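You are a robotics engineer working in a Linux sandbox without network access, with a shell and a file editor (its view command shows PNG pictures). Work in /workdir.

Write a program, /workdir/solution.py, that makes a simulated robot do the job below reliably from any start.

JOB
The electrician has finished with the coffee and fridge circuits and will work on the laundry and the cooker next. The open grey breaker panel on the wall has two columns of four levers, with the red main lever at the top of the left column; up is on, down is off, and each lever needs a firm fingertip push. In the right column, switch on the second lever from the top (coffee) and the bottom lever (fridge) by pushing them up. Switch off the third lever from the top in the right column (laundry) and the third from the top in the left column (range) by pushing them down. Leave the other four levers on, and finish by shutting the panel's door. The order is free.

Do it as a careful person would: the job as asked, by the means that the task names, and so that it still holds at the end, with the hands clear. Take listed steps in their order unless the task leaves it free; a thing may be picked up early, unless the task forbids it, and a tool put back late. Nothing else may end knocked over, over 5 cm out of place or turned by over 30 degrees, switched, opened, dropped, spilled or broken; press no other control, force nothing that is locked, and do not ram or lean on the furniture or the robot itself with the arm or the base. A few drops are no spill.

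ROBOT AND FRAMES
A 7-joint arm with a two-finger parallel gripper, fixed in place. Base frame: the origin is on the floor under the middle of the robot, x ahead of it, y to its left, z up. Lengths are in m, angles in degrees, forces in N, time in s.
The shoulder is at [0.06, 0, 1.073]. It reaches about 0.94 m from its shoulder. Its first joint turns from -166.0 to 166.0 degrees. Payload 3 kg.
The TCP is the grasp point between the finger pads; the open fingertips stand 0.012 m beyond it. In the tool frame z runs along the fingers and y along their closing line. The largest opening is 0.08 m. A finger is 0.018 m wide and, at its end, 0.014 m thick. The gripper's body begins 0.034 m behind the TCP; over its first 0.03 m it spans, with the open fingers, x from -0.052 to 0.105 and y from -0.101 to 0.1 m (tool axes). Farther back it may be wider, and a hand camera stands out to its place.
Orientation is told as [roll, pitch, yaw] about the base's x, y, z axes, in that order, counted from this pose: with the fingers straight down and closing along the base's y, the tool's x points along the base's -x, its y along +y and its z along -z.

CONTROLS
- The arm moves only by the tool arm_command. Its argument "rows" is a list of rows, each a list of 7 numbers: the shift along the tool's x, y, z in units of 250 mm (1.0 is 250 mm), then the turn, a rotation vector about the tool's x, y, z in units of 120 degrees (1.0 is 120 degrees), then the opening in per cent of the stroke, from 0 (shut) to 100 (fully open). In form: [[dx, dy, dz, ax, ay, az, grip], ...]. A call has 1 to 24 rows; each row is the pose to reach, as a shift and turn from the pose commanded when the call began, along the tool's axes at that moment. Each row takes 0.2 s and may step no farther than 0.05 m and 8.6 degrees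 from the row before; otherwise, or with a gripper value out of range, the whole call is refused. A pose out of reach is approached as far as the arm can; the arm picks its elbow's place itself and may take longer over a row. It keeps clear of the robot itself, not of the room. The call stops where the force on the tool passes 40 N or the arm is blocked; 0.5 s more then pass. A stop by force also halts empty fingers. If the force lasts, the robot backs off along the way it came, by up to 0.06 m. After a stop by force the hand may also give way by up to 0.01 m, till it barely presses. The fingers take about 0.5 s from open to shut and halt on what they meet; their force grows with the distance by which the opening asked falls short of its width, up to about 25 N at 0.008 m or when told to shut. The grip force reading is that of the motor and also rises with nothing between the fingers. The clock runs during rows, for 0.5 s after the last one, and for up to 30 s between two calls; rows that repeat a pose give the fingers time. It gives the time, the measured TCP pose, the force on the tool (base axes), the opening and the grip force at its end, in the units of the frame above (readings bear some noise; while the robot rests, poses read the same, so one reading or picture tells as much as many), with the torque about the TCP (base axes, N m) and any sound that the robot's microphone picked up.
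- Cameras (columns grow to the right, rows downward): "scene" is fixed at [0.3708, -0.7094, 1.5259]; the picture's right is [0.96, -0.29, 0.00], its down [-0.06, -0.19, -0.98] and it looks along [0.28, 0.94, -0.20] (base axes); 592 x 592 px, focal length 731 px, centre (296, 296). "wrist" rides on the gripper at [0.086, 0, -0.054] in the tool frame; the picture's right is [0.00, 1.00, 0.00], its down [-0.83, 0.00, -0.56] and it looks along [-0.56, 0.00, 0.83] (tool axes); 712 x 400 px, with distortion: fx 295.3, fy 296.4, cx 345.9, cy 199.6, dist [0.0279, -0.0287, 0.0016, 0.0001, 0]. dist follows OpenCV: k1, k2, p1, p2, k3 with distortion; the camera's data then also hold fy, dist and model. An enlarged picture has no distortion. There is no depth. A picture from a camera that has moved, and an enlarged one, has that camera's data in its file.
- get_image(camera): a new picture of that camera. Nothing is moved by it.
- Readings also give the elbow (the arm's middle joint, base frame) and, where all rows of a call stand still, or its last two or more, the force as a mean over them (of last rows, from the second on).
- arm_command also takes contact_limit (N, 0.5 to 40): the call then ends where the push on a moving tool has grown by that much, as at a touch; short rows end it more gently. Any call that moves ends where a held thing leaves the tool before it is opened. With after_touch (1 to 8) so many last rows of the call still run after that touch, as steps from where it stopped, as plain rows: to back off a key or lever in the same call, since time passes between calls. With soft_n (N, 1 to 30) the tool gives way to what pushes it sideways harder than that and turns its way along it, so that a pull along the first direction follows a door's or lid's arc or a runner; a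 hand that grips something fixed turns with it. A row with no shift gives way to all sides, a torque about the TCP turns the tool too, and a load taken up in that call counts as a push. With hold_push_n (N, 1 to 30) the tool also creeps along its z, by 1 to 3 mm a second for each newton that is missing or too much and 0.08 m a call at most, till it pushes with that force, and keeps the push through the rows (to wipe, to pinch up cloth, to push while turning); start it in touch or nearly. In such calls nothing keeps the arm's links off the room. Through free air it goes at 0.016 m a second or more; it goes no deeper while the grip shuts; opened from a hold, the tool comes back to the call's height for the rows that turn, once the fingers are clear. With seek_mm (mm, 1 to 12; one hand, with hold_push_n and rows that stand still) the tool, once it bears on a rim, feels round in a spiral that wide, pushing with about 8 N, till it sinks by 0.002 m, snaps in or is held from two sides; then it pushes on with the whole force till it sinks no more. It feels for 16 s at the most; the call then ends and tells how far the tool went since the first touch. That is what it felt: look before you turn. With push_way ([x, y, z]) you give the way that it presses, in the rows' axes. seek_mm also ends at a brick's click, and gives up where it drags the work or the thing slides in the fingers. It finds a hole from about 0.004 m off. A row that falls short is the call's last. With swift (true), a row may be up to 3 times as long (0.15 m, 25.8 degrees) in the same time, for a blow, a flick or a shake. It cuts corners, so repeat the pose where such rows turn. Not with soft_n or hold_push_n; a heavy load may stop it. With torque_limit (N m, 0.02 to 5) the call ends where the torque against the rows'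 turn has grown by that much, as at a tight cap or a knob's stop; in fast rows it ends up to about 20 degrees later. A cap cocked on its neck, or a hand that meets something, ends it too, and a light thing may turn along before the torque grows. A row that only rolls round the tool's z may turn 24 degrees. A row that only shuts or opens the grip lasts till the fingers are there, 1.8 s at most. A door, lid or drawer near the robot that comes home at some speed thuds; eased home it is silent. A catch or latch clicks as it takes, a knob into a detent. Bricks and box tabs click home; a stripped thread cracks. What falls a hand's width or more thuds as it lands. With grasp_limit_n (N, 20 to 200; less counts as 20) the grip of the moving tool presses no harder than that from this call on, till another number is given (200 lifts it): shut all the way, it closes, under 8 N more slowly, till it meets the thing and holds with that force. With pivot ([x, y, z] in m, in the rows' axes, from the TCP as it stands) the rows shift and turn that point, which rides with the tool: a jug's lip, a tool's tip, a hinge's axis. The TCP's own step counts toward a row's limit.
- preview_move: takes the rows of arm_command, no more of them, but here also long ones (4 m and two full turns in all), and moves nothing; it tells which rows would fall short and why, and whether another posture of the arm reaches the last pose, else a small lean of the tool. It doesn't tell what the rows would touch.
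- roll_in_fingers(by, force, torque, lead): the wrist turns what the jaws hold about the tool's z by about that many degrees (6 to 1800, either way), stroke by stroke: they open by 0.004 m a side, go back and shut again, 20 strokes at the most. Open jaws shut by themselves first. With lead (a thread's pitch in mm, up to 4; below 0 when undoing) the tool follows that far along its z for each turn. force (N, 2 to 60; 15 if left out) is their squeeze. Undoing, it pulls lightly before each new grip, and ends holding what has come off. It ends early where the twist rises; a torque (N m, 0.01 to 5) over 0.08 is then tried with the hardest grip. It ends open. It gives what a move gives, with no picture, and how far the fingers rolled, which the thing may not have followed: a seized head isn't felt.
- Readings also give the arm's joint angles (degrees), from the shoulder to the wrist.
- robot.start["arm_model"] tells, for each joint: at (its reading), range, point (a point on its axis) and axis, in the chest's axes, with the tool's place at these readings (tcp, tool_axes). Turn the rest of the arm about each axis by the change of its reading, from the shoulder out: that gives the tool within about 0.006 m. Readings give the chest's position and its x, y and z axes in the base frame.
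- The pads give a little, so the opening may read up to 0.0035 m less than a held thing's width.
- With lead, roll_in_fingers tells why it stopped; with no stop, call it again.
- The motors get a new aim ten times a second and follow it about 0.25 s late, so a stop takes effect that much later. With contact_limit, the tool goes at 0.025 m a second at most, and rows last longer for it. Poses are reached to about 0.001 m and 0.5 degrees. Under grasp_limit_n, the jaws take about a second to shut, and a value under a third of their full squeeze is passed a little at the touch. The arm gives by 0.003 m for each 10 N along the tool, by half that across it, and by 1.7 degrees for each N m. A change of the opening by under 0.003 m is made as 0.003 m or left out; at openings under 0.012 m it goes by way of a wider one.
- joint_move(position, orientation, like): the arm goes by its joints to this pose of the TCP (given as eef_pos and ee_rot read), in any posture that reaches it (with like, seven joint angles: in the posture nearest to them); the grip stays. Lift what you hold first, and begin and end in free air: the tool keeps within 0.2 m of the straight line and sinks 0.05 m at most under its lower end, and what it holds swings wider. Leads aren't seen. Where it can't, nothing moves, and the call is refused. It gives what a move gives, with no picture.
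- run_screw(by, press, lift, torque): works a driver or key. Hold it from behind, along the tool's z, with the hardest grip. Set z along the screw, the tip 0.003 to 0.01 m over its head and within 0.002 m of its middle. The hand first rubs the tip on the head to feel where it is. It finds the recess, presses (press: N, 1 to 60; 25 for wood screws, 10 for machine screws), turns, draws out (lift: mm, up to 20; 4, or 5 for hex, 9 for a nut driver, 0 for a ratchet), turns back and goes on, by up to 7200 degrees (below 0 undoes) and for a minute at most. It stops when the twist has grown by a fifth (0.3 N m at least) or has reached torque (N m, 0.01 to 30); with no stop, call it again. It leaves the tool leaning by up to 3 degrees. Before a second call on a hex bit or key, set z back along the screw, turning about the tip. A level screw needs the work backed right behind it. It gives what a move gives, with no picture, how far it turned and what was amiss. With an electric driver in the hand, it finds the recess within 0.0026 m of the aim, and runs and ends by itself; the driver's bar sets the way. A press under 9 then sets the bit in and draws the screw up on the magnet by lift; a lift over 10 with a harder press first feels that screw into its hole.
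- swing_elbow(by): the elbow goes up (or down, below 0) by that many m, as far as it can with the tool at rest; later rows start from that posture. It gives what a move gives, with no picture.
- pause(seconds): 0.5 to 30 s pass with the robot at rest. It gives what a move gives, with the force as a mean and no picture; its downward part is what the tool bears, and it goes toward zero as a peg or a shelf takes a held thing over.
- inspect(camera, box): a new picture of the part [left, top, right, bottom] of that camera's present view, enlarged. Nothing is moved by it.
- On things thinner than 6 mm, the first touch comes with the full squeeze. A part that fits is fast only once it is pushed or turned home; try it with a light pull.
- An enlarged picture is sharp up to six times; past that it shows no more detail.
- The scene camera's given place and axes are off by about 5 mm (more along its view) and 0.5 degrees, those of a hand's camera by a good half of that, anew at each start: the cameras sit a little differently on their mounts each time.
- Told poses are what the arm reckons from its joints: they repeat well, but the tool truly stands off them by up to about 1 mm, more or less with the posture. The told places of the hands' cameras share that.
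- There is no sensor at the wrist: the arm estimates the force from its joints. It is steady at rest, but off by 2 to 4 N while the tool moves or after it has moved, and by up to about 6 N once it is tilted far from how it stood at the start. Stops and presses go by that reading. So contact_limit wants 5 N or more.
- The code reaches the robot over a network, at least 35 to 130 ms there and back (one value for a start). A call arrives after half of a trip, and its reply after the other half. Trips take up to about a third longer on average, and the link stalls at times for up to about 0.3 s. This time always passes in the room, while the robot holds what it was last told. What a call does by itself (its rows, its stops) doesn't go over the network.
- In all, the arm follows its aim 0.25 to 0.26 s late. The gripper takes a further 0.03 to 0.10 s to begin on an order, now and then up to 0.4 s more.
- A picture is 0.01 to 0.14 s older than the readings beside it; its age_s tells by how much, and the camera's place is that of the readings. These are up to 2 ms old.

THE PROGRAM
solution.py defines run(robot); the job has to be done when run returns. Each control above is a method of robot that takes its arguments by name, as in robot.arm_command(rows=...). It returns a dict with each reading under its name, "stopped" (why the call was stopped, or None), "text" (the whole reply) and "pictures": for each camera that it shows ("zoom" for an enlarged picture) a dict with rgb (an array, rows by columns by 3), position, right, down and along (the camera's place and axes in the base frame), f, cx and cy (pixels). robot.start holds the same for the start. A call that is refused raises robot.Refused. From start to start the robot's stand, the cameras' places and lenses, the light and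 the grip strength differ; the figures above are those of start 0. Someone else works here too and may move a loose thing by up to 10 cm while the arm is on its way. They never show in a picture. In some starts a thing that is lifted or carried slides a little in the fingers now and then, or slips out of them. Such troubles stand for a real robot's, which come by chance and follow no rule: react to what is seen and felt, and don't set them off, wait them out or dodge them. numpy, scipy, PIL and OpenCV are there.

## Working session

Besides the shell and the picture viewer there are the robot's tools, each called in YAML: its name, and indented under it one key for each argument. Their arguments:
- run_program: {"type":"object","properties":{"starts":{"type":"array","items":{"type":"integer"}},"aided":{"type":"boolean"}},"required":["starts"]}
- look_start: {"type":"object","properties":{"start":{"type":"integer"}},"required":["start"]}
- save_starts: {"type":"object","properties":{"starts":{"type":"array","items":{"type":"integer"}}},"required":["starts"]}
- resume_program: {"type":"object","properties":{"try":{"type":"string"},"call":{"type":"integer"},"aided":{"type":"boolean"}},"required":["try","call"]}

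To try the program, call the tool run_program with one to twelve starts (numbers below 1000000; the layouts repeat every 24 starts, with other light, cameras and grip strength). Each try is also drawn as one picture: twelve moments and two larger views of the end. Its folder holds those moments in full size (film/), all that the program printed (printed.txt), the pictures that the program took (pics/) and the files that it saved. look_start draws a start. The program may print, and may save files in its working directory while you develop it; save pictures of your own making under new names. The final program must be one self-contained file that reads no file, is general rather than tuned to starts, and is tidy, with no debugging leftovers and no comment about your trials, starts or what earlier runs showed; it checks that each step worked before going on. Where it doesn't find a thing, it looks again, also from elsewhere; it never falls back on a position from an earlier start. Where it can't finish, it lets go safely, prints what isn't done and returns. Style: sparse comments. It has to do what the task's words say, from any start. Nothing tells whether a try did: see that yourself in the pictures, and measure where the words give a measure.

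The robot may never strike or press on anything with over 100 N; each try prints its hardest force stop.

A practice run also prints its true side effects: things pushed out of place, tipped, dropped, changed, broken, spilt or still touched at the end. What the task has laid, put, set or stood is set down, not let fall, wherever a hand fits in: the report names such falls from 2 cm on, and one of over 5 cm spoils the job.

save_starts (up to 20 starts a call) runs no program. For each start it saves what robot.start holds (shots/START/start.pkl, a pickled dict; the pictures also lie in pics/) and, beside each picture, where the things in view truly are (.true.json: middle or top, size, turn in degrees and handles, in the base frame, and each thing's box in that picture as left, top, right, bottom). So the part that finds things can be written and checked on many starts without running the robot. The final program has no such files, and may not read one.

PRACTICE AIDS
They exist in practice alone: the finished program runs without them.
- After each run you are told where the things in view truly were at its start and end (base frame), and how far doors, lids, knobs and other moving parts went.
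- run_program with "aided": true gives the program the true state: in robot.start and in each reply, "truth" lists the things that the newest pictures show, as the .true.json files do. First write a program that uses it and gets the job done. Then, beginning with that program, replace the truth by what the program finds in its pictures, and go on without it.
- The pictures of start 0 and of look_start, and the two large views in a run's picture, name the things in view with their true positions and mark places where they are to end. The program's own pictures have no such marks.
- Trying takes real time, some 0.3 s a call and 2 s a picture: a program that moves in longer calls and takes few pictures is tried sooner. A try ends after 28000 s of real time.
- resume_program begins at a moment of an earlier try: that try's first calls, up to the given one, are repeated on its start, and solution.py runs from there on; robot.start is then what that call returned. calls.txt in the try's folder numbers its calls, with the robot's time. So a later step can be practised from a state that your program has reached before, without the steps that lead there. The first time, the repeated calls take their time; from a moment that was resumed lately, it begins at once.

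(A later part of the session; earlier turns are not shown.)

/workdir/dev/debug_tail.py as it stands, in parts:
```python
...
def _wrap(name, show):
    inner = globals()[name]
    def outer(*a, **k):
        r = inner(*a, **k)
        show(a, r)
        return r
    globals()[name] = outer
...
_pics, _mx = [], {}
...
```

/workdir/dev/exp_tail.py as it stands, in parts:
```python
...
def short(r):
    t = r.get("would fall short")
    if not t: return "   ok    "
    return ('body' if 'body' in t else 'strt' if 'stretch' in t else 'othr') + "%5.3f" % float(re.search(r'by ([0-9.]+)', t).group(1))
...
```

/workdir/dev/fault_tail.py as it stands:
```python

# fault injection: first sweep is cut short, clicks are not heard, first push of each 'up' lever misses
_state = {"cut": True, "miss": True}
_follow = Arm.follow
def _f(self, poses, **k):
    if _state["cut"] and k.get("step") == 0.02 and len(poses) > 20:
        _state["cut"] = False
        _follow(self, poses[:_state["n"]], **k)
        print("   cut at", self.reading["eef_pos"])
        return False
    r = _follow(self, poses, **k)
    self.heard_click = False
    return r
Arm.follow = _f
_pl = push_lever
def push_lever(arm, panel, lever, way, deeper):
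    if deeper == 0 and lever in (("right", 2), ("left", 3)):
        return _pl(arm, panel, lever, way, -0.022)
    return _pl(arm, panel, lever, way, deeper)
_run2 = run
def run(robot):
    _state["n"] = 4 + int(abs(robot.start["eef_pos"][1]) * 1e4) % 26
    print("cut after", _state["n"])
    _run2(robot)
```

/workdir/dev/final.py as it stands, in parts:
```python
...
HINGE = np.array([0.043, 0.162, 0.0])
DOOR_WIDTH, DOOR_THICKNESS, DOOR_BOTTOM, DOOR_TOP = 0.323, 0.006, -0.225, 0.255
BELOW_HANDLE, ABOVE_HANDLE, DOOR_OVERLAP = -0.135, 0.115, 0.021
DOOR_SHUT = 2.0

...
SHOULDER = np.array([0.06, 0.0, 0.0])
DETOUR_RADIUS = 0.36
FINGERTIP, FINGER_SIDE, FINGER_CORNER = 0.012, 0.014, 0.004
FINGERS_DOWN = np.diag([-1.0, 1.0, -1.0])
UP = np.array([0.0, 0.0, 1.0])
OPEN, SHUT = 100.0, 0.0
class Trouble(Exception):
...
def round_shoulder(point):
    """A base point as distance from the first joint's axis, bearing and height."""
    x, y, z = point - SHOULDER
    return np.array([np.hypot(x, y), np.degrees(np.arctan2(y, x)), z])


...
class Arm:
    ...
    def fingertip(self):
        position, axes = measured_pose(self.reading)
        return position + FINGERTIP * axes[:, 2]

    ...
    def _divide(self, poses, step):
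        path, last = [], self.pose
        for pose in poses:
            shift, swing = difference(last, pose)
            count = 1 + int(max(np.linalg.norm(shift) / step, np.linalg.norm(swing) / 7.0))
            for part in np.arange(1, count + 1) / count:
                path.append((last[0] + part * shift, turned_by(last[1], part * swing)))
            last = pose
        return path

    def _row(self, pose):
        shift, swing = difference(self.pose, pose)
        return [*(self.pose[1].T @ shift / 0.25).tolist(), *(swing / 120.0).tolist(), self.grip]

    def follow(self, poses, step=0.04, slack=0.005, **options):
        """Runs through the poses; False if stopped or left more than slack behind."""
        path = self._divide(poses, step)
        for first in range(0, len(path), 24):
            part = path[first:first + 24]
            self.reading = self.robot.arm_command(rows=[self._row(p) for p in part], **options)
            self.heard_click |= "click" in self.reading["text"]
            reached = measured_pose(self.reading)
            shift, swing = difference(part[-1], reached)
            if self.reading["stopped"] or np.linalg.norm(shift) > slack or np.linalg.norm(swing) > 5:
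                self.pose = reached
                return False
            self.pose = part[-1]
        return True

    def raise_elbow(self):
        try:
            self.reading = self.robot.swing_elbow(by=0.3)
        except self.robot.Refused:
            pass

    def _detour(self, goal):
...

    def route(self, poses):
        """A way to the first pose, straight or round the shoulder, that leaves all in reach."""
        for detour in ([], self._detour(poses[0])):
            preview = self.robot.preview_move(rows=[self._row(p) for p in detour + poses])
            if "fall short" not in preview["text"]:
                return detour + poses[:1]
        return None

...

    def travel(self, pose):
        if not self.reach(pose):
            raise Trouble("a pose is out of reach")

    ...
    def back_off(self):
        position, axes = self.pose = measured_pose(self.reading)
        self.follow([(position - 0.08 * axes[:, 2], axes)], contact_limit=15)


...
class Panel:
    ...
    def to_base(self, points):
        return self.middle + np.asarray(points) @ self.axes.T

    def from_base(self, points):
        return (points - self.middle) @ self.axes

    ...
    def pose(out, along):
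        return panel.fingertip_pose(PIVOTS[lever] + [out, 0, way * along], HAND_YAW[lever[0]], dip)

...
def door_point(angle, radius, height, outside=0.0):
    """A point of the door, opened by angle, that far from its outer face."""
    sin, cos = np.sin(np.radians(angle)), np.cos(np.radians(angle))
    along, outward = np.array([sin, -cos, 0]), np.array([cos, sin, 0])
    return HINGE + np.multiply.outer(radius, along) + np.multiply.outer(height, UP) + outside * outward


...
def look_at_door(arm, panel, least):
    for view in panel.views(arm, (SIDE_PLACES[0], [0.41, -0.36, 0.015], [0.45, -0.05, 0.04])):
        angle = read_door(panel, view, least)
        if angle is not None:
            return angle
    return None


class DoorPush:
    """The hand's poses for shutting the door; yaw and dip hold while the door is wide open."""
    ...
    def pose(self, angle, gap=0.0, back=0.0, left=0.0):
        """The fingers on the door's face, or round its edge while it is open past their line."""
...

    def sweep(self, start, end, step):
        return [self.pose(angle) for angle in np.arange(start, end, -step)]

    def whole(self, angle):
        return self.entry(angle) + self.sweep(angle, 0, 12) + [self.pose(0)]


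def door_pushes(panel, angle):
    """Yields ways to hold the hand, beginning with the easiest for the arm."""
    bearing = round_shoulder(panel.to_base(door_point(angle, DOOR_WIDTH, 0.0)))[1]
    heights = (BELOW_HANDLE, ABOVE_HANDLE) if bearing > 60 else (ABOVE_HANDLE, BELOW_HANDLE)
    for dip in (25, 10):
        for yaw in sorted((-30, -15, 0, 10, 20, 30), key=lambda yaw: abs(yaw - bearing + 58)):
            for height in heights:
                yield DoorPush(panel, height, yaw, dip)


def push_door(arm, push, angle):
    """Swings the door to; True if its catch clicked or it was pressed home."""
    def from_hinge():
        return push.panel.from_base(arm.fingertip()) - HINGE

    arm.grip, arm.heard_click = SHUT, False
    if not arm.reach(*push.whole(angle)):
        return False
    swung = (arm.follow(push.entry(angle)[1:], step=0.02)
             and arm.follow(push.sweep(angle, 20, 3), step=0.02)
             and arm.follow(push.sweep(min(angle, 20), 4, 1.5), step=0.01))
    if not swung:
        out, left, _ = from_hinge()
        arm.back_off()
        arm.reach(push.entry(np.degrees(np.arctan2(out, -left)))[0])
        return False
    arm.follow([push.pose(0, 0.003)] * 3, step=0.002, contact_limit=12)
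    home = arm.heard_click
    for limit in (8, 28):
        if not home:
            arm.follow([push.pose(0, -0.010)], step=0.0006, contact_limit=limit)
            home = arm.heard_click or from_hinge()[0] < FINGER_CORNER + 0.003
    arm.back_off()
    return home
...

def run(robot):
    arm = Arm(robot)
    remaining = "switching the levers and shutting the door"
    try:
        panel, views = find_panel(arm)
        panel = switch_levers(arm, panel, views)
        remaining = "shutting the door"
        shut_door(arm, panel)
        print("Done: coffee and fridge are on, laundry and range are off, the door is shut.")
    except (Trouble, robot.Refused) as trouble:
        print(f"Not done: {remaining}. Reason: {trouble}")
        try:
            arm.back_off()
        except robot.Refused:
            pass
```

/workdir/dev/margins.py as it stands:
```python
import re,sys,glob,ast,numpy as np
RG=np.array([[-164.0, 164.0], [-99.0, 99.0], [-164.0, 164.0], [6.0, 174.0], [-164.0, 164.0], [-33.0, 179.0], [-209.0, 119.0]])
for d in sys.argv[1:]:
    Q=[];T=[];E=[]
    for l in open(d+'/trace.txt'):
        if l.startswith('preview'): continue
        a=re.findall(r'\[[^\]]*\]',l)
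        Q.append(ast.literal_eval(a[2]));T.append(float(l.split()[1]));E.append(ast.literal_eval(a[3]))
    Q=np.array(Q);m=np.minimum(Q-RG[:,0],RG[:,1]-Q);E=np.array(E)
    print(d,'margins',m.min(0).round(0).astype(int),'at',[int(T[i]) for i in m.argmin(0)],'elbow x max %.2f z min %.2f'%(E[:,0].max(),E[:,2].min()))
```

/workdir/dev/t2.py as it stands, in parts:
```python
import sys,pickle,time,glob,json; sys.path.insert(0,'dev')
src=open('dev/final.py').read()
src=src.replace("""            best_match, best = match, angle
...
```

```bash
cd /workdir && tail -30 runs/018_start62/trace.txt | cut -c1-260; echo; tail -22 runs/017_start25/trace.txt | cut -c1-260
```

```text
arm_command 168.5 [0.4995, 0.3715, 1.3081] [-0.8, 1.8, 19.4] [13.9, -22.3, 21.9, 127.1, -74.7, 16.2, 88.4] [0.0049, 0.018, 1.3939] []
arm_command 169.7 [0.4983, 0.3714, 1.3053] [-3.9, 2.1, 19.9] [13.6, -22.4, 22.1, 127.4, -75.5, 15.9, 89.2] [0.0039, 0.0178, 1.394] []
arm_command 170.8 [0.4976, 0.3714, 1.3031] [-5.2, -0.2, 20.6] [13.5, -22.5, 22.3, 127.6, -76.0, 15.9, 89.7] [0.0041, 0.0191, 1.3941] []
arm_command 172.0 [0.4971, 0.3713, 1.3006] [-4.1, -0.9, 20.4] [13.3, -22.5, 22.5, 127.8, -76.6, 15.9, 90.4] [0.0041, 0.0191, 1.3941] []
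arm_command 173.2 [0.497, 0.3716, 1.298] [-2.5, -1.0, 20.7] [13.1, -22.5, 22.7, 127.9, -77.2, 15.9, 91.0] [0.004, 0.0199, 1.3941] []
arm_command 174.3 [0.4969, 0.3714, 1.2954] [0.0, 0.3, 20.9] [12.8, -22.4, 22.9, 128.1, -78.1, 15.7, 92.0] [0.004, 0.0199, 1.3941] []
arm_command 175.5 [0.4972, 0.3716, 1.2932] [0.0, 0.2, 20.8] [12.6, -22.4, 23.1, 128.2, -78.8, 15.7, 92.6] [0.0041, 0.0209, 1.3938] []
arm_command 176.7 [0.4977, 0.3715, 1.2907] [0.4, 0.4, 21.7] [12.4, -22.2, 23.3, 128.2, -79.6, 15.6, 93.5] [0.0051, 0.0212, 1.3942] []
arm_command 177.8 [0.4976, 0.3715, 1.2907] [1.7, 0.3, 26.3] [12.2, -22.3, 23.5, 128.2, -80.2, 15.7, 94.2] [0.005, 0.022, 1.394] []
arm_command 179.0 [0.4976, 0.3714, 1.2906] [1.1, 1.9, 32.5] [11.9, -22.3, 23.7, 128.1, -81.1, 15.5, 95.1] [0.0042, 0.0219, 1.3941] []
arm_command 180.6 [0.4997, 0.3715, 1.2948] [-0.9, 0.4, 0.0] [13.4, -22.0, 22.4, 127.9, -75.9, 16.0, 89.6] [0.0061, 0.0199, 1.395] []
preview_move every row is in reach
arm_command 182.0 [0.4415, 0.372, 1.2945] [0.9, 1.1, 0.0] [18.0, -30.6, 22.7, 135.1, -69.4, 18.7, 87.0] [-0.0409, 0.0009, 1.384] []
preview_move every row is in reach
arm_command 185.0 [0.301, 0.0316, 1.375] [0.0, -1.5, 1.2] [63.1, -93.1, -22.4, 143.4, -26.2, 70.6, -2.3] [-0.057, -0.2992, 1.1318] []
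preview_move every row is in reach
arm_command 186.6 [0.3014, 0.0317, 1.3751] [-0.5, -1.4, 0.7] [61.6, -92.5, -22.5, 143.5, -24.8, 69.9, -3.5] [-0.0638, -0.2961, 1.1351] []
swing_elbow 189.0 [0.3014, 0.0316, 1.3753] [-0.9, 0.7, 2.2] [-6.2, -70.6, -9.4, 141.6, 38.5, 78.9, -58.3] [-0.2111, 0.0161, 1.255] ['out of reach, approached as far as the arm can: row 1']
preview_move every row is in reach
preview_move every row is in reach
arm_command 194.6 [0.1927, 0.4931, 1.2043] [-0.1, 0.6, 1.8] [24.2, -39.7, 53.7, 138.3, -40.0, 36.4, 88.0] [-0.1171, -0.0071, 1.3472] []
arm_command 197.5 [0.2079, 0.6579, 1.2045] [-1.3, 1.5, -0.7] [-25.9, -24.7, 103.1, 105.2, -47.8, 46.2, 93.0] [-0.039, 0.1372, 1.3521] []
arm_command 202.9 [0.2358, 0.2792, 1.2045] [-0.9, 0.2, 0.3] [51.6, -69.7, 20.4, 168.1, -43.0, 41.7, 75.0] [-0.1299, -0.1941, 1.2551] []
arm_command 206.7 [0.1655, 0.2602, 1.2385] [0.3, 0.2, 0.6] [61.7, -77.7, 26.3, 164.2, -33.1, 58.3, 70.8] [-0.1108, -0.2409, 1.2119] []
preview_move every row is in reach
arm_command 209.2 [0.1919, 0.1431, 1.2063] [1.4, -0.1, -1.4] [140.0, -98.9, 3.1, 172.7, -67.2, 127.0, 88.2] [0.3059, -0.212, 1.106] []
preview_move would fall short: row 1 (row 1: joint 1, 2 at its end (1 is at the shoulder); short by 0.22 m and 32.0 degrees; another posture of the arm reaches the last pose)
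preview_move every row is in reach
arm_command 211.1 [0.2754, 0.2354, 1.2061] [-3.1, -2.2, 1.7] [122.7, -88.4, -25.2, 168.7, -92.1, 103.9, 86.5] [0.2591, -0.2451, 1.156] ['stops so far: 1, the hardest at 145 N', 'stopped in row 6: the force on the tool passed its limit at 145 N (the readings ar
arm_command 214.9 [0.2066, 0.2159, 1.2396] [-1.1, 0.5, -0.5] [127.8, -81.9, -9.1, 164.2, -75.1, 110.5, 90.6] [0.2549, -0.2299, 1.198] ['stops so far: 1, the hardest at 145 N']

arm_command 137.6 [0.368, 0.3269, 1.2038] [1.9, 1.4, 2.5] [7.4, -45.5, 47.3, 144.2, -38.1, 46.3, 89.5] [-0.132, 0.036, 1.3341] []
arm_command 140.5 [0.4746, 0.4539, 1.2038] [0.0, 0.2, 2.2] [-34.7, -22.6, 86.0, 114.2, -49.6, 52.2, 97.4] [0.011, 0.1338, 1.3669] []
arm_command 145.9 [0.4748, 0.0963, 1.2037] [-2.5, 0.9, 0.7] [-6.1, -48.7, 15.4, 160.0, -59.3, 11.6, 76.4] [-0.122, 0.0411, 1.341] []
arm_command 148.7 [0.6099, -0.0164, 1.2038] [0.8, -0.6, 1.2] [-44.6, -18.0, 26.5, 139.5, -66.4, -22.4, 64.3] [0.0661, 0.046, 1.3959] []
arm_command 151.4 [0.6936, -0.0374, 1.2039] [-0.3, 1.3, 2.5] [-46.4, -2.1, 32.0, 126.5, -56.4, -16.4, 50.4] [0.132, -0.0118, 1.3908] []
arm_command 155.0 [0.7176, -0.0397, 1.2038] [0.9, 2.3, 2.9] [-44.3, 2.0, 32.5, 124.0, -46.2, -14.3, 39.5] [0.148, -0.0238, 1.3858] ['heard: click']
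arm_command 158.7 [0.6457, -0.0389, 1.2371] [0.0, -0.3, 1.8] [-54.9, -10.8, 34.1, 121.0, -96.4, -22.0, 93.6] [0.1019, 0.0203, 1.396] []
preview_move would fall short: row 1 (row 1: joint 6 at its end (1 is at the shoulder); short by 0.174 m and 42.0 degrees; another posture of the arm reaches the last pose)
preview_move would fall short: row 2, 3, 4 (row 2: joint 6 at its end (1 is at the shoulder); short by 0.033 m and 8.0 degrees; another posture of the arm reaches the last pose)
swing_elbow 159.7 [0.6458, -0.0389, 1.237] [-0.1, -0.5, 2.0] [-54.9, -10.8, 34.1, 120.9, -96.5, -21.9, 93.6] [0.1019, 0.0203, 1.396] ['out of reach, approached as far as the arm can: row 1']
preview_move would fall short: row 1 (row 1: joint 6 at its end (1 is at the shoulder); short by 0.174 m and 42.0 degrees; another posture of the arm reaches the last pose)
preview_move would fall short: row 2, 3, 4 (row 2: joint 6 at its end (1 is at the shoulder); short by 0.033 m and 8.0 degrees; another posture of the arm reaches the last pose)
preview_move would fall short: row 1 (row 1: joint 6, 7 at its end (1 is at the shoulder); short by 0.213 m and 30.0 degrees; another posture of the arm reaches the last pose)
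preview_move would fall short: row 2, 3, 4 (row 2: joint 6, 7 at its end (1 is at the shoulder); short by 0.017 m and 2.0 degrees; another posture of the arm reaches the last pose)
swing_elbow 160.8 [0.6458, -0.0389, 1.237] [-0.1, -0.4, 2.0] [-54.9, -10.8, 34.1, 120.9, -96.5, -21.9, 93.6] [0.1019, 0.0203, 1.396] ['out of reach, approached as far as the arm can: row 1']
preview_move would fall short: row 1 (row 1: joint 6, 7 at its end (1 is at the shoulder); short by 0.213 m and 30.0 degrees; another posture of the arm reaches the last pose)
preview_move would fall short: row 2, 3, 4 (row 2: joint 6, 7 at its end (1 is at the shoulder); short by 0.017 m and 2.0 degrees; another posture of the arm reaches the last pose)
preview_move would fall short: row 1 (row 1: joint 6, 7 at its end (1 is at the shoulder); short by 0.229 m and 12.0 degrees; another posture of the arm reaches the last pose)
preview_move would fall short: row 2, 3, 4 (row 2: joint 6, 7 at its end (1 is at the shoulder); short by 0.033 m and 2.0 degrees; another posture of the arm reaches the last pose)
swing_elbow 161.8 [0.6458, -0.0389, 1.237] [0.0, -0.4, 2.1] [-54.9, -10.8, 34.1, 120.9, -96.5, -21.9, 93.6] [0.1019, 0.0203, 1.396] ['out of reach, approached as far as the arm can: row 1']
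preview_move would fall short: row 1 (row 1: joint 6, 7 at its end (1 is at the shoulder); short by 0.229 m and 12.0 degrees; another posture of the arm reaches the last pose)
preview_move would fall short: row 2, 3, 4 (row 2: joint 6, 7 at its end (1 is at the shoulder); short by 0.033 m and 2.0 degrees; another posture of the arm reaches the last pose)
```

```bash
cd /workdir && cp dev/final.py dev/final_v4.py && python - <<'EOF'
import re
s = open('dev/final.py').read()

s = s.replace('''DETOUR_RADIUS = 0.36
''', '''DETOUR_RADIUS = 0.36
# Metres and degrees a row: slow enough for a force stop to catch an unforeseen touch gently.
ROW_SHIFT, ROW_TURN = 0.01, 3.0
''')
s = s.replace("np.linalg.norm(swing) / 7.0))", "np.linalg.norm(swing) / ROW_TURN))")
s = s.replace("def follow(self, poses, step=0.04, slack", "def follow(self, poses, step=ROW_SHIFT, slack")

old = s[s.index("    def route(self, poses):"):s.index("    def travel(self, pose):")]
new = '''    def in_reach(self, poses):
        return "fall short" not in self.robot.preview_move(rows=[self._row(p) for p in poses])["text"]

    def require_unstopped(self):
        if self.reading["stopped"]:
            raise Trouble(f"the arm met something ({self.reading['stopped']})")

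    def reach(self, pose, *onward):
        """Moves through free air, straight or round the shoulder, if all the poses are in reach."""
        for attempt in range(2):
            if attempt:
                self.raise_elbow()
            routes = ([pose], self._detour(pose) + [pose])
            route = next((route for route in routes if self.in_reach([*route, *onward])), None)
            if route is None:
                continue
            if self.follow(route + [pose] * 2):
                return True
            self.require_unstopped()
        return False

'''
s = s.replace(old, new)

old = s[s.index("    def sweep(self, start, end, step):"):s.index("def run(robot):")]
new = '''    def sweep(self, start, end, step):
        return [self.pose(angle) for angle in [*np.arange(start, end, -step), end]]


def door_pushes(panel, angle):
    """Yields ways to hold the hand, beginning with the easiest for the arm."""
    bearing = round_shoulder(panel.to_base(door_point(angle, DOOR_WIDTH, 0.0)))[1]
    for height in (BELOW_HANDLE, ABOVE_HANDLE) if bearing > 60 else (ABOVE_HANDLE, BELOW_HANDLE):
        for dip in (25, 10):
            for yaw in sorted((-30, -15, 0, 10, 20, 30), key=lambda yaw: abs(yaw - bearing + 58)):
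                yield DoorPush(panel, height, yaw, dip)


def swing_door(arm, panel, angle):
    """Swings the door nearly to, holding the hand another way where the arm falls short."""
    arm.raise_elbow()
    arm.grip, behind = SHUT, False
    for push in door_pushes(panel, angle):
        entry = push.entry(angle)
        onward = entry[1:] + push.sweep(angle, 0, 12)
        if not (arm.in_reach(onward) if behind else arm.reach(entry[0], *onward)):
            continue
        if arm.follow(entry[1:]):
            if arm.follow(push.sweep(angle, DOOR_AJAR, 1.5)):
                return push
            out, left, _ = panel.from_base(arm.fingertip()) - HINGE
            angle, behind = min(angle, np.degrees(np.arctan2(out, -left))), True
        arm.require_unstopped()
        arm.back_off()
        arm.raise_elbow()
    raise Trouble("the door is out of reach")


def press_door(arm, push):
    """Eases the door into its catch; True if that clicked or the door was pressed home."""
    arm.follow([push.pose(0, 0.003)] * 3, step=0.002, contact_limit=12)
    home = arm.heard_click
    for limit in (8, 28):
        if not home:
            arm.follow([push.pose(0, -0.010)], step=0.0006, contact_limit=limit)
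            gap = (push.panel.from_base(arm.fingertip()) - HINGE)[0] - FINGER_CORNER
            home = arm.heard_click or gap < 0.003
    arm.back_off()
    return home


def shut_door(arm, panel):
    angle = look_at_door(arm, panel, least=45)
    if angle is None:
        raise Trouble("the open door can't be seen")
    for _ in range(3):
        arm.heard_click = False
        home = press_door(arm, swing_door(arm, panel, angle))
        angle = look_at_door(arm, panel, least=0)
        if home and (angle is None or angle <= DOOR_SHUT):
            return
        if angle is None:
            raise Trouble("the door didn't go home and can't be seen")
    raise Trouble(f"the door isn't home; it looks open by {angle:.0f} degrees")


'''
s = s.replace(old, new)
s = s.replace("DOOR_SHUT = 2.0", "DOOR_SHUT, DOOR_AJAR = 2.0, 5.0")
open('dev/final.py','w').write(s)

d = open('dev/debug_tail.py').read()
d = re.sub(r'_wrap\("push_door".*\n', '''_wrap("swing_door", lambda a, r: print("swing_door", r.height, r.yaw, r.dip, a[0].reading["joint angles"], "max force %.1f" % _mx.pop("f", 0)))
_wrap("press_door", lambda a, r: print("press_door", r, a[0].reading["joint angles"], "max force %.1f" % _mx.pop("f", 0)))
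''', d)
open('dev/debug_tail.py','w').write(d)

f = open('dev/fault_tail.py').read()
f = f.replace('k.get("step") == 0.02 and len(poses) > 20', 'len(poses) > 50')
f = f.replace('4 + int(abs(robot.start["eef_pos"][1]) * 1e4) % 26', '4 + int(abs(robot.start["eef_pos"][1]) * 1e4) % 64')
f = f.replace('if deeper == 0 and lever in (("right", 2), ("left", 3)):', 'if False:')
open('dev/fault_tail.py','w').write(f)
EOF
python -m pyflakes dev/final.py 2>&1 | head; cat dev/final.py dev/debug_tail.py > solution.py; python -c "import solution"
```

```text
python3.13: No module named pyflakes
```

run_program:
  starts: [14,62,3,6,7,25]

```text
start 14: the program ran to its end; ended at 218 s after 133 calls; force stops 0; side effects: none; picture: runs/019_start14/film.png
truly, at the start (base frame, m): coffee breaker middle [0.515, 0.225, 1.378], turned to -25.0 degrees (shut -25.0, open 25.0); fridge breaker middle [0.515, 0.225, 1.178], turned to -25.0 degrees (shut -25.0, open 25.0); laundry breaker middle [0.515, 0.225, 1.292], turned to 25.0 degrees (shut -25.0, open 25.0); range breaker middle [0.515, 0.375, 1.292], turned to 25.0 degrees (shut -25.0, open 25.0); breaker panel door middle [0.344, 0.542, 1.35], turned to 120.0 degrees (shut 0.0, open 120.0); lights breaker middle [0.515, 0.225, 1.492], turned to 25.0 degrees (shut -25.0, open 25.0); main breaker middle [0.515, 0.375, 1.492], turned to 25.0 degrees (shut -25.0, open 25.0); counter breaker middle [0.515, 0.375, 1.392], turned to 25.0 degrees (shut -25.0, open 25.0); pantry breaker middle [0.515, 0.375, 1.192], turned to 25.0 degrees (shut -25.0, open 25.0)
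truly, at the end (base frame, m): breaker panel door middle [0.49, 0.298, 1.35], turned to -0.0 degrees (shut 0.0, open 120.0)
truly, parts that move: coffee breaker turns from -25 (shut) to 25 (open) degrees: -25 at the start, -25 to 25 on the way, 25 at the end; fridge breaker turns from -25 (shut) to 25 (open) degrees: -25 at the start, -25 to 25 on the way, 25 at the end; laundry breaker turns from -25 (shut) to 25 (open) degrees: 25 at the start, -25 to 25 on the way, -25 at the end; range breaker turns from -25 (shut) to 25 (open) degrees: 25 at the start, -25 to 25 on the way, -25 at the end; breaker panel door turns from 0 (shut) to 120 (open) degrees: 120 at the start, -0 to 120 on the way, -0 at the end; lights breaker turns from -25 (shut) to 25 (open) degrees: 25 at the start, 25 to 25 on the way, 25 at the end; main breaker turns from -25 (shut) to 25 (open) degrees: 25 at the start, 25 to 25 on the way, 25 at the end; counter breaker turns from -25 (shut) to 25 (open) degrees: 25 at the start, 25 to 25 on the way, 25 at the end
fit 1 0.5285 0.2981 1.3335 0.01 hits 0.77
fit 3 0.5287 0.3011 1.3335 0.22 hits 0.78
push ('right', 2) True max force 30.5
push ('right', 4) True max force 33.4
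push ('right', 3) True max force 25.2
push ('left', 3) True max force 30.2
fit 4 0.5288 0.3013 1.3335 0.17 hits 0.72
levers [25, 25, -26, 26, 28, 24, -26, 24]
door 119.75
swing_door -0.135 20 25 [18.5, -48.3, 1.9, 159.8, -72.9, 17.6, 82.1] max force 6.5
   arm_command 209.1 [0.4693, 0.1614, 1.2034] ['heard: click']
press_door True [28.2, -60.7, 0.8, 163.1, -59.7, 29.4, 69.8] max force 4.2
door 0.5
Done: coffee and fridge are on, laundry and range are off, the door is shut.

start 62: the program ran to its end; ended at 221 s after 131 calls; force stops 0; side effects: none; picture: runs/019_start62/film.png
truly, at the start (base frame, m): coffee breaker middle [0.516, 0.225, 1.378], turned to -25.0 degrees (shut -25.0, open 25.0); fridge breaker middle [0.516, 0.225, 1.178], turned to -25.0 degrees (shut -25.0, open 25.0); laundry breaker middle [0.516, 0.225, 1.292], turned to 25.0 degrees (shut -25.0, open 25.0); range breaker middle [0.516, 0.375, 1.292], turned to 25.0 degrees (shut -25.0, open 25.0); breaker panel door middle [0.344, 0.541, 1.35], turned to 120.0 degrees (shut 0.0, open 120.0); main breaker middle [0.516, 0.375, 1.492], turned to 25.0 degrees (shut -25.0, open 25.0); lights breaker middle [0.516, 0.225, 1.492], turned to 25.0 degrees (shut -25.0, open 25.0); counter breaker middle [0.516, 0.375, 1.392], turned to 25.0 degrees (shut -25.0, open 25.0)
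truly, at the end (base frame, m): breaker panel door middle [0.49, 0.298, 1.35], turned to -0.0 degrees (shut 0.0, open 120.0)
truly, parts that move: coffee breaker turns from -25 (shut) to 25 (open) degrees: -25 at the start, -25 to 25 on the way, 25 at the end; fridge breaker turns from -25 (shut) to 25 (open) degrees: -25 at the start, -25 to 25 on the way, 25 at the end; laundry breaker turns from -25 (shut) to 25 (open) degrees: 25 at the start, -25 to 25 on the way, -25 at the end; range breaker turns from -25 (shut) to 25 (open) degrees: 25 at the start, -25 to 25 on the way, -25 at the end; breaker panel door turns from 0 (shut) to 120 (open) degrees: 120 at the start, -0 to 120 on the way, -0 at the end; main breaker turns from -25 (shut) to 25 (open) degrees: 25 at the start, 25 to 25 on the way, 25 at the end; lights breaker turns from -25 (shut) to 25 (open) degrees: 25 at the start, 25 to 25 on the way, 25 at the end; counter breaker turns from -25 (shut) to 25 (open) degrees: 25 at the start, 25 to 25 on the way, 25 at the end
fit 1 0.5348 0.3009 1.3330 -0.11 hits 0.81
fit 3 0.5332 0.2998 1.3365 -0.05 hits 0.81
push ('right', 2) True max force 29.4
push ('right', 4) True max force 28.9
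push ('right', 3) True max force 30.0
push ('left', 3) True max force 31.7
fit 4 0.5319 0.2993 1.3355 -0.10 hits 0.81
levers [21, 21, -27, 25, 25, 25, -25, 25]
door 119.75
swing_door -0.135 20 25 [18.7, -48.1, 1.8, 159.5, -73.1, 18.4, 82.3] max force 2.8
   arm_command 212.0 [0.4708, 0.1599, 1.205] ['heard: click']
press_door True [27.6, -60.5, 1.2, 162.9, -59.4, 29.5, 69.6] max force 1.6
door 0.5
Done: coffee and fridge are on, laundry and range are off, the door is shut.

start 3: the program ran to its end; ended at 219 s after 128 calls; force stops 0; side effects: none; picture: runs/019_start3/film.png
truly, at the start (base frame, m): coffee breaker middle [0.765, -0.075, 1.378], turned to -25.0 degrees (shut -25.0, open 25.0); fridge breaker middle [0.765, -0.075, 1.178], turned to -25.0 degrees (shut -25.0, open 25.0); laundry breaker middle [0.765, -0.075, 1.292], turned to 25.0 degrees (shut -25.0, open 25.0); range breaker middle [0.766, 0.075, 1.292], turned to 25.0 degrees (shut -25.0, open 25.0); breaker panel door middle [0.594, 0.241, 1.35], turned to 120.0 degrees (shut 0.0, open 120.0); lights breaker middle [0.765, -0.075, 1.492], turned to 25.0 degrees (shut -25.0, open 25.0)
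truly, at the end (base frame, m): breaker panel door middle [0.74, -0.002, 1.35], turned to -0.0 degrees (shut 0.0, open 120.0)
truly, parts that move: coffee breaker turns from -25 (shut) to 25 (open) degrees: -25 at the start, -25 to 25 on the way, 25 at the end; fridge breaker turns from -25 (shut) to 25 (open) degrees: -25 at the start, -25 to 25 on the way, 25 at the end; laundry breaker turns from -25 (shut) to 25 (open) degrees: 25 at the start, -25 to 25 on the way, -25 at the end; range breaker turns from -25 (shut) to 25 (open) degrees: 25 at the start, -25 to 25 on the way, -25 at the end; breaker panel door turns from 0 (shut) to 120 (open) degrees: 120 at the start, -0 to 120 on the way, -0 at the end; lights breaker turns from -25 (shut) to 25 (open) degrees: 25 at the start, 25 to 25 on the way, 25 at the end; counter breaker turns from -25 (shut) to 25 (open) degrees: 25 at the start, 25 to 25 on the way, 25 at the end; main breaker turns from -25 (shut) to 25 (open) degrees: 25 at the start, 25 to 25 on the way, 25 at the end
fit 1 0.7824 -0.0035 1.3310 0.28 hits 0.81
fit 3 0.7788 -0.0012 1.3334 0.48 hits 0.75
push ('right', 2) True max force 30.2
push ('right', 4) True max force 33.1
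push ('right', 3) True max force 31.4
push ('left', 3) True max force 27.9
fit 4 0.7792 -0.0015 1.3336 0.32 hits 0.68
levers [27, 28, -18, 28, 30, 28, -18, 27]
door 119.75
swing_door 0.115 -15 25 [48.6, -14.6, -54.8, 99.7, 0.0, 24.3, -13.0] max force 7.3
   arm_command 209.8 [0.7193, -0.1417, 1.4537] ['heard: click']
press_door True [39.8, -22.1, -44.3, 101.8, -8.4, 29.5, -7.6] max force 5.9
door 0.5
Done: coffee and fridge are on, laundry and range are off, the door is shut.

start 6: the program ran to its end; ended at 221 s after 127 calls; force stops 0; side effects: none; picture: runs/019_start6/film.png
truly, at the start (base frame, m): coffee breaker middle [0.765, -0.075, 1.378], turned to -25.0 degrees (shut -25.0, open 25.0); fridge breaker middle [0.765, -0.075, 1.178], turned to -25.0 degrees (shut -25.0, open 25.0); laundry breaker middle [0.765, -0.075, 1.292], turned to 25.0 degrees (shut -25.0, open 25.0); range breaker middle [0.765, 0.075, 1.292], turned to 25.0 degrees (shut -25.0, open 25.0); breaker panel door middle [0.594, 0.242, 1.35], turned to 120.0 degrees (shut 0.0, open 120.0)
truly, at the end (base frame, m): breaker panel door middle [0.74, -0.002, 1.35], turned to -0.0 degrees (shut 0.0, open 120.0)
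truly, parts that move: coffee breaker turns from -25 (shut) to 25 (open) degrees: -25 at the start, -25 to 25 on the way, 25 at the end; fridge breaker turns from -25 (shut) to 25 (open) degrees: -25 at the start, -25 to 25 on the way, 25 at the end; laundry breaker turns from -25 (shut) to 25 (open) degrees: 25 at the start, -25 to 25 on the way, -25 at the end; range breaker turns from -25 (shut) to 25 (open) degrees: 25 at the start, -25 to 25 on the way, -25 at the end; breaker panel door turns from 0 (shut) to 120 (open) degrees: 120 at the start, -0 to 120 on the way, -0 at the end; counter breaker turns from -25 (shut) to 25 (open) degrees: 25 at the start, 25 to 25 on the way, 25 at the end; main breaker turns from -25 (shut) to 25 (open) degrees: 25 at the start, 25 to 25 on the way, 25 at the end; lights breaker turns from -25 (shut) to 25 (open) degrees: 25 at the start, 25 to 25 on the way, 25 at the end
fit 1 0.7832 -0.0009 1.3325 -0.37 hits 0.97
fit 3 0.7810 -0.0001 1.3339 0.08 hits 0.94
push ('right', 2) True max force 16.0
push ('right', 4) True max force 23.6
push ('right', 3) True max force 30.5
push ('left', 3) True max force 32.8
fit 4 0.7810 -0.0001 1.3340 0.06 hits 0.88
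levers [21, 23, -22, 24, 27, 25, -22, 25]
door 120.0
swing_door 0.115 -15 25 [47.5, -13.9, -54.0, 99.5, 0.5, 24.5, -13.0] max force 8.7
   arm_command 211.6 [0.7214, -0.1395, 1.4536] ['heard: click']
press_door True [41.0, -22.0, -45.1, 101.4, -9.8, 29.7, -6.3] max force 6.8
door 0.5
Done: coffee and fridge are on, laundry and range are off, the door is shut.

start 7: the program ran to its end; ended at 208 s after 128 calls; force stops 0; side effects: none; picture: runs/019_start7/film.png
truly, at the start (base frame, m): coffee breaker middle [0.765, 0.025, 1.378], turned to -25.0 degrees (shut -25.0, open 25.0); fridge breaker middle [0.765, 0.025, 1.178], turned to -25.0 degrees (shut -25.0, open 25.0); laundry breaker middle [0.765, 0.025, 1.292], turned to 25.0 degrees (shut -25.0, open 25.0); range breaker middle [0.765, 0.175, 1.292], turned to 25.0 degrees (shut -25.0, open 25.0); breaker panel door middle [0.594, 0.342, 1.35], turned to 120.0 degrees (shut 0.0, open 120.0)
truly, at the end (base frame, m): breaker panel door middle [0.74, 0.098, 1.35], turned to -0.0 degrees (shut 0.0, open 120.0)
truly, parts that move: coffee breaker turns from -25 (shut) to 25 (open) degrees: -25 at the start, -25 to 25 on the way, 25 at the end; fridge breaker turns from -25 (shut) to 25 (open) degrees: -25 at the start, -25 to 25 on the way, 25 at the end; laundry breaker turns from -25 (shut) to 25 (open) degrees: 25 at the start, -25 to 25 on the way, -25 at the end; range breaker turns from -25 (shut) to 25 (open) degrees: 25 at the start, -25 to 25 on the way, -25 at the end; breaker panel door turns from 0 (shut) to 120 (open) degrees: 120 at the start, -0 to 120 on the way, -0 at the end; lights breaker turns from -25 (shut) to 25 (open) degrees: 25 at the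 start, 25 to 25 on the way, 25 at the end; counter breaker turns from -25 (shut) to 25 (open) degrees: 25 at the start, 25 to 25 on the way, 25 at the end; main breaker turns from -25 (shut) to 25 (open) degrees: 25 at the start, 25 to 25 on the way, 25 at the end
fit 1 0.7784 0.1030 1.3363 0.16 hits 0.93
fit 3 0.7806 0.1007 1.3355 0.04 hits 0.90
push ('right', 2) True max force 32.3
push ('right', 4) True max force 28.0
push ('right', 3) True max force 24.1
push ('left', 3) True max force 19.8
fit 4 0.7806 0.1009 1.3355 0.03 hits 0.80
levers [21, 21, -27, 24, 24, 25, -27, 25]
door 119.5
swing_door 0.115 -15 25 [25.8, -11.6, -26.5, 103.0, -4.9, 22.2, -0.2] max force 3.1
   arm_command 198.8 [0.72, -0.0388, 1.4552] ['heard: click']
press_door True [25.7, -19.5, -24.7, 105.1, -11.6, 27.7, 4.0] max force 2.6
door 0.5
Done: coffee and fridge are on, laundry and range are off, the door is shut.

start 25: the program ran to its end; ended at 212 s after 130 calls; force stops 0; side effects: none; picture: runs/019_start25/film.png
truly, at the start (base frame, m): coffee breaker middle [0.765, 0.025, 1.378], turned to -25.0 degrees (shut -25.0, open 25.0); fridge breaker middle [0.765, 0.025, 1.178], turned to -25.0 degrees (shut -25.0, open 25.0); laundry breaker middle [0.765, 0.025, 1.292], turned to 25.0 degrees (shut -25.0, open 25.0); range breaker middle [0.765, 0.175, 1.292], turned to 25.0 degrees (shut -25.0, open 25.0); breaker panel door middle [0.594, 0.342, 1.35], turned to 120.0 degrees (shut 0.0, open 120.0); lights breaker middle [0.765, 0.025, 1.492], turned to 25.0 degrees (shut -25.0, open 25.0)
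truly, at the end (base frame, m): breaker panel door middle [0.74, 0.098, 1.35], turned to -0.0 degrees (shut 0.0, open 120.0)
truly, parts that move: coffee breaker turns from -25 (shut) to 25 (open) degrees: -25 at the start, -25 to 25 on the way, 25 at the end; fridge breaker turns from -25 (shut) to 25 (open) degrees: -25 at the start, -25 to 25 on the way, 25 at the end; laundry breaker turns from -25 (shut) to 25 (open) degrees: 25 at the start, -25 to 25 on the way, -25 at the end; range breaker turns from -25 (shut) to 25 (open) degrees: 25 at the start, -25 to 25 on the way, -25 at the end; breaker panel door turns from 0 (shut) to 120 (open) degrees: 120 at the start, -0 to 120 on the way, -0 at the end; lights breaker turns from -25 (shut) to 25 (open) degrees: 25 at the start, 25 to 25 on the way, 25 at the end; counter breaker turns from -25 (shut) to 25 (open) degrees: 25 at the start, 25 to 25 on the way, 25 at the end; main breaker turns from -25 (shut) to 25 (open) degrees: 25 at the start, 25 to 25 on the way, 25 at the end
fit 1 0.7813 0.0993 1.3345 -0.07 hits 0.95
fit 3 0.7788 0.1002 1.3343 -0.05 hits 0.91
push ('right', 2) True max force 23.9
push ('right', 4) True max force 25.2
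push ('right', 3) True max force 30.0
push ('left', 3) True max force 30.1
fit 4 0.7788 0.1004 1.3343 -0.03 hits 0.82
levers [20, 21, -27, 23, 26, 23, -27, 24]
door 119.75
swing_door 0.115 -15 25 [27.6, -12.4, -28.1, 103.5, -6.7, 22.8, 0.9] max force 4.0
   arm_command 202.8 [0.7177, -0.0394, 1.4537] ['heard: click']
press_door True [26.9, -20.2, -25.6, 105.4, -13.0, 28.3, 4.8] max force 3.4
door 0.75
Done: coffee and fridge are on, laundry and range are off, the door is shut.
```

```bash
cd /workdir && python dev/margins.py runs/019_start{14,62,3,6,7,25}; cat dev/fault_tail.py; cat dev/final.py dev/debug_tail.py dev/fault_tail.py > solution.py; python -c "import solution"; ls runs | tail -8
```

```text
runs/019_start14 margins [102   6  60   6  86  44  21] at [163, 163, 187, 198, 209, 150, 68] elbow x max -0.01 z min 1.13
runs/019_start62 margins [87  6 60  6 79 48 17] at [15, 166, 190, 201, 153, 212, 71] elbow x max 0.02 z min 1.13
runs/019_start3 margins [56 25 59 32 38 17 -1] at [151, 164, 151, 11, 60, 119, 60] elbow x max 0.19 z min 1.20
runs/019_start6 margins [24 36 30 33 71 17 55] at [119, 7, 119, 13, 156, 61, 189] elbow x max 0.20 z min 1.29
runs/019_start7 margins [108  38  78  35  60  21  14] at [207, 5, 177, 5, 59, 146, 59] elbow x max 0.19 z min 1.30
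runs/019_start25 margins [108  38  78  35  59  21  12] at [211, 5, 181, 5, 57, 149, 57] elbow x max 0.19 z min 1.30

# fault injection: first sweep is cut short, clicks are not heard, first push of each 'up' lever misses
_state = {"cut": True, "miss": True}
_follow = Arm.follow
def _f(self, poses, **k):
    if _state["cut"] and len(poses) > 50:
        _state["cut"] = False
        _follow(self, poses[:_state["n"]], **k)
        print("   cut at", self.reading["eef_pos"])
        return False
    r = _follow(self, poses, **k)
    self.heard_click = False
    return r
Arm.follow = _f
_pl = push_lever
def push_lever(arm, panel, lever, way, deeper):
    if False:
        return _pl(arm, panel, lever, way, -0.022)
    return _pl(arm, panel, lever, way, deeper)
_run2 = run
def run(robot):
    _state["n"] = 4 + int(abs(robot.start["eef_pos"][1]) * 1e4) % 64
    print("cut after", _state["n"])
    _run2(robot)
018_start62
018_start7
019_start14
019_start25
019_start3
019_start6
019_start62
019_start7
```

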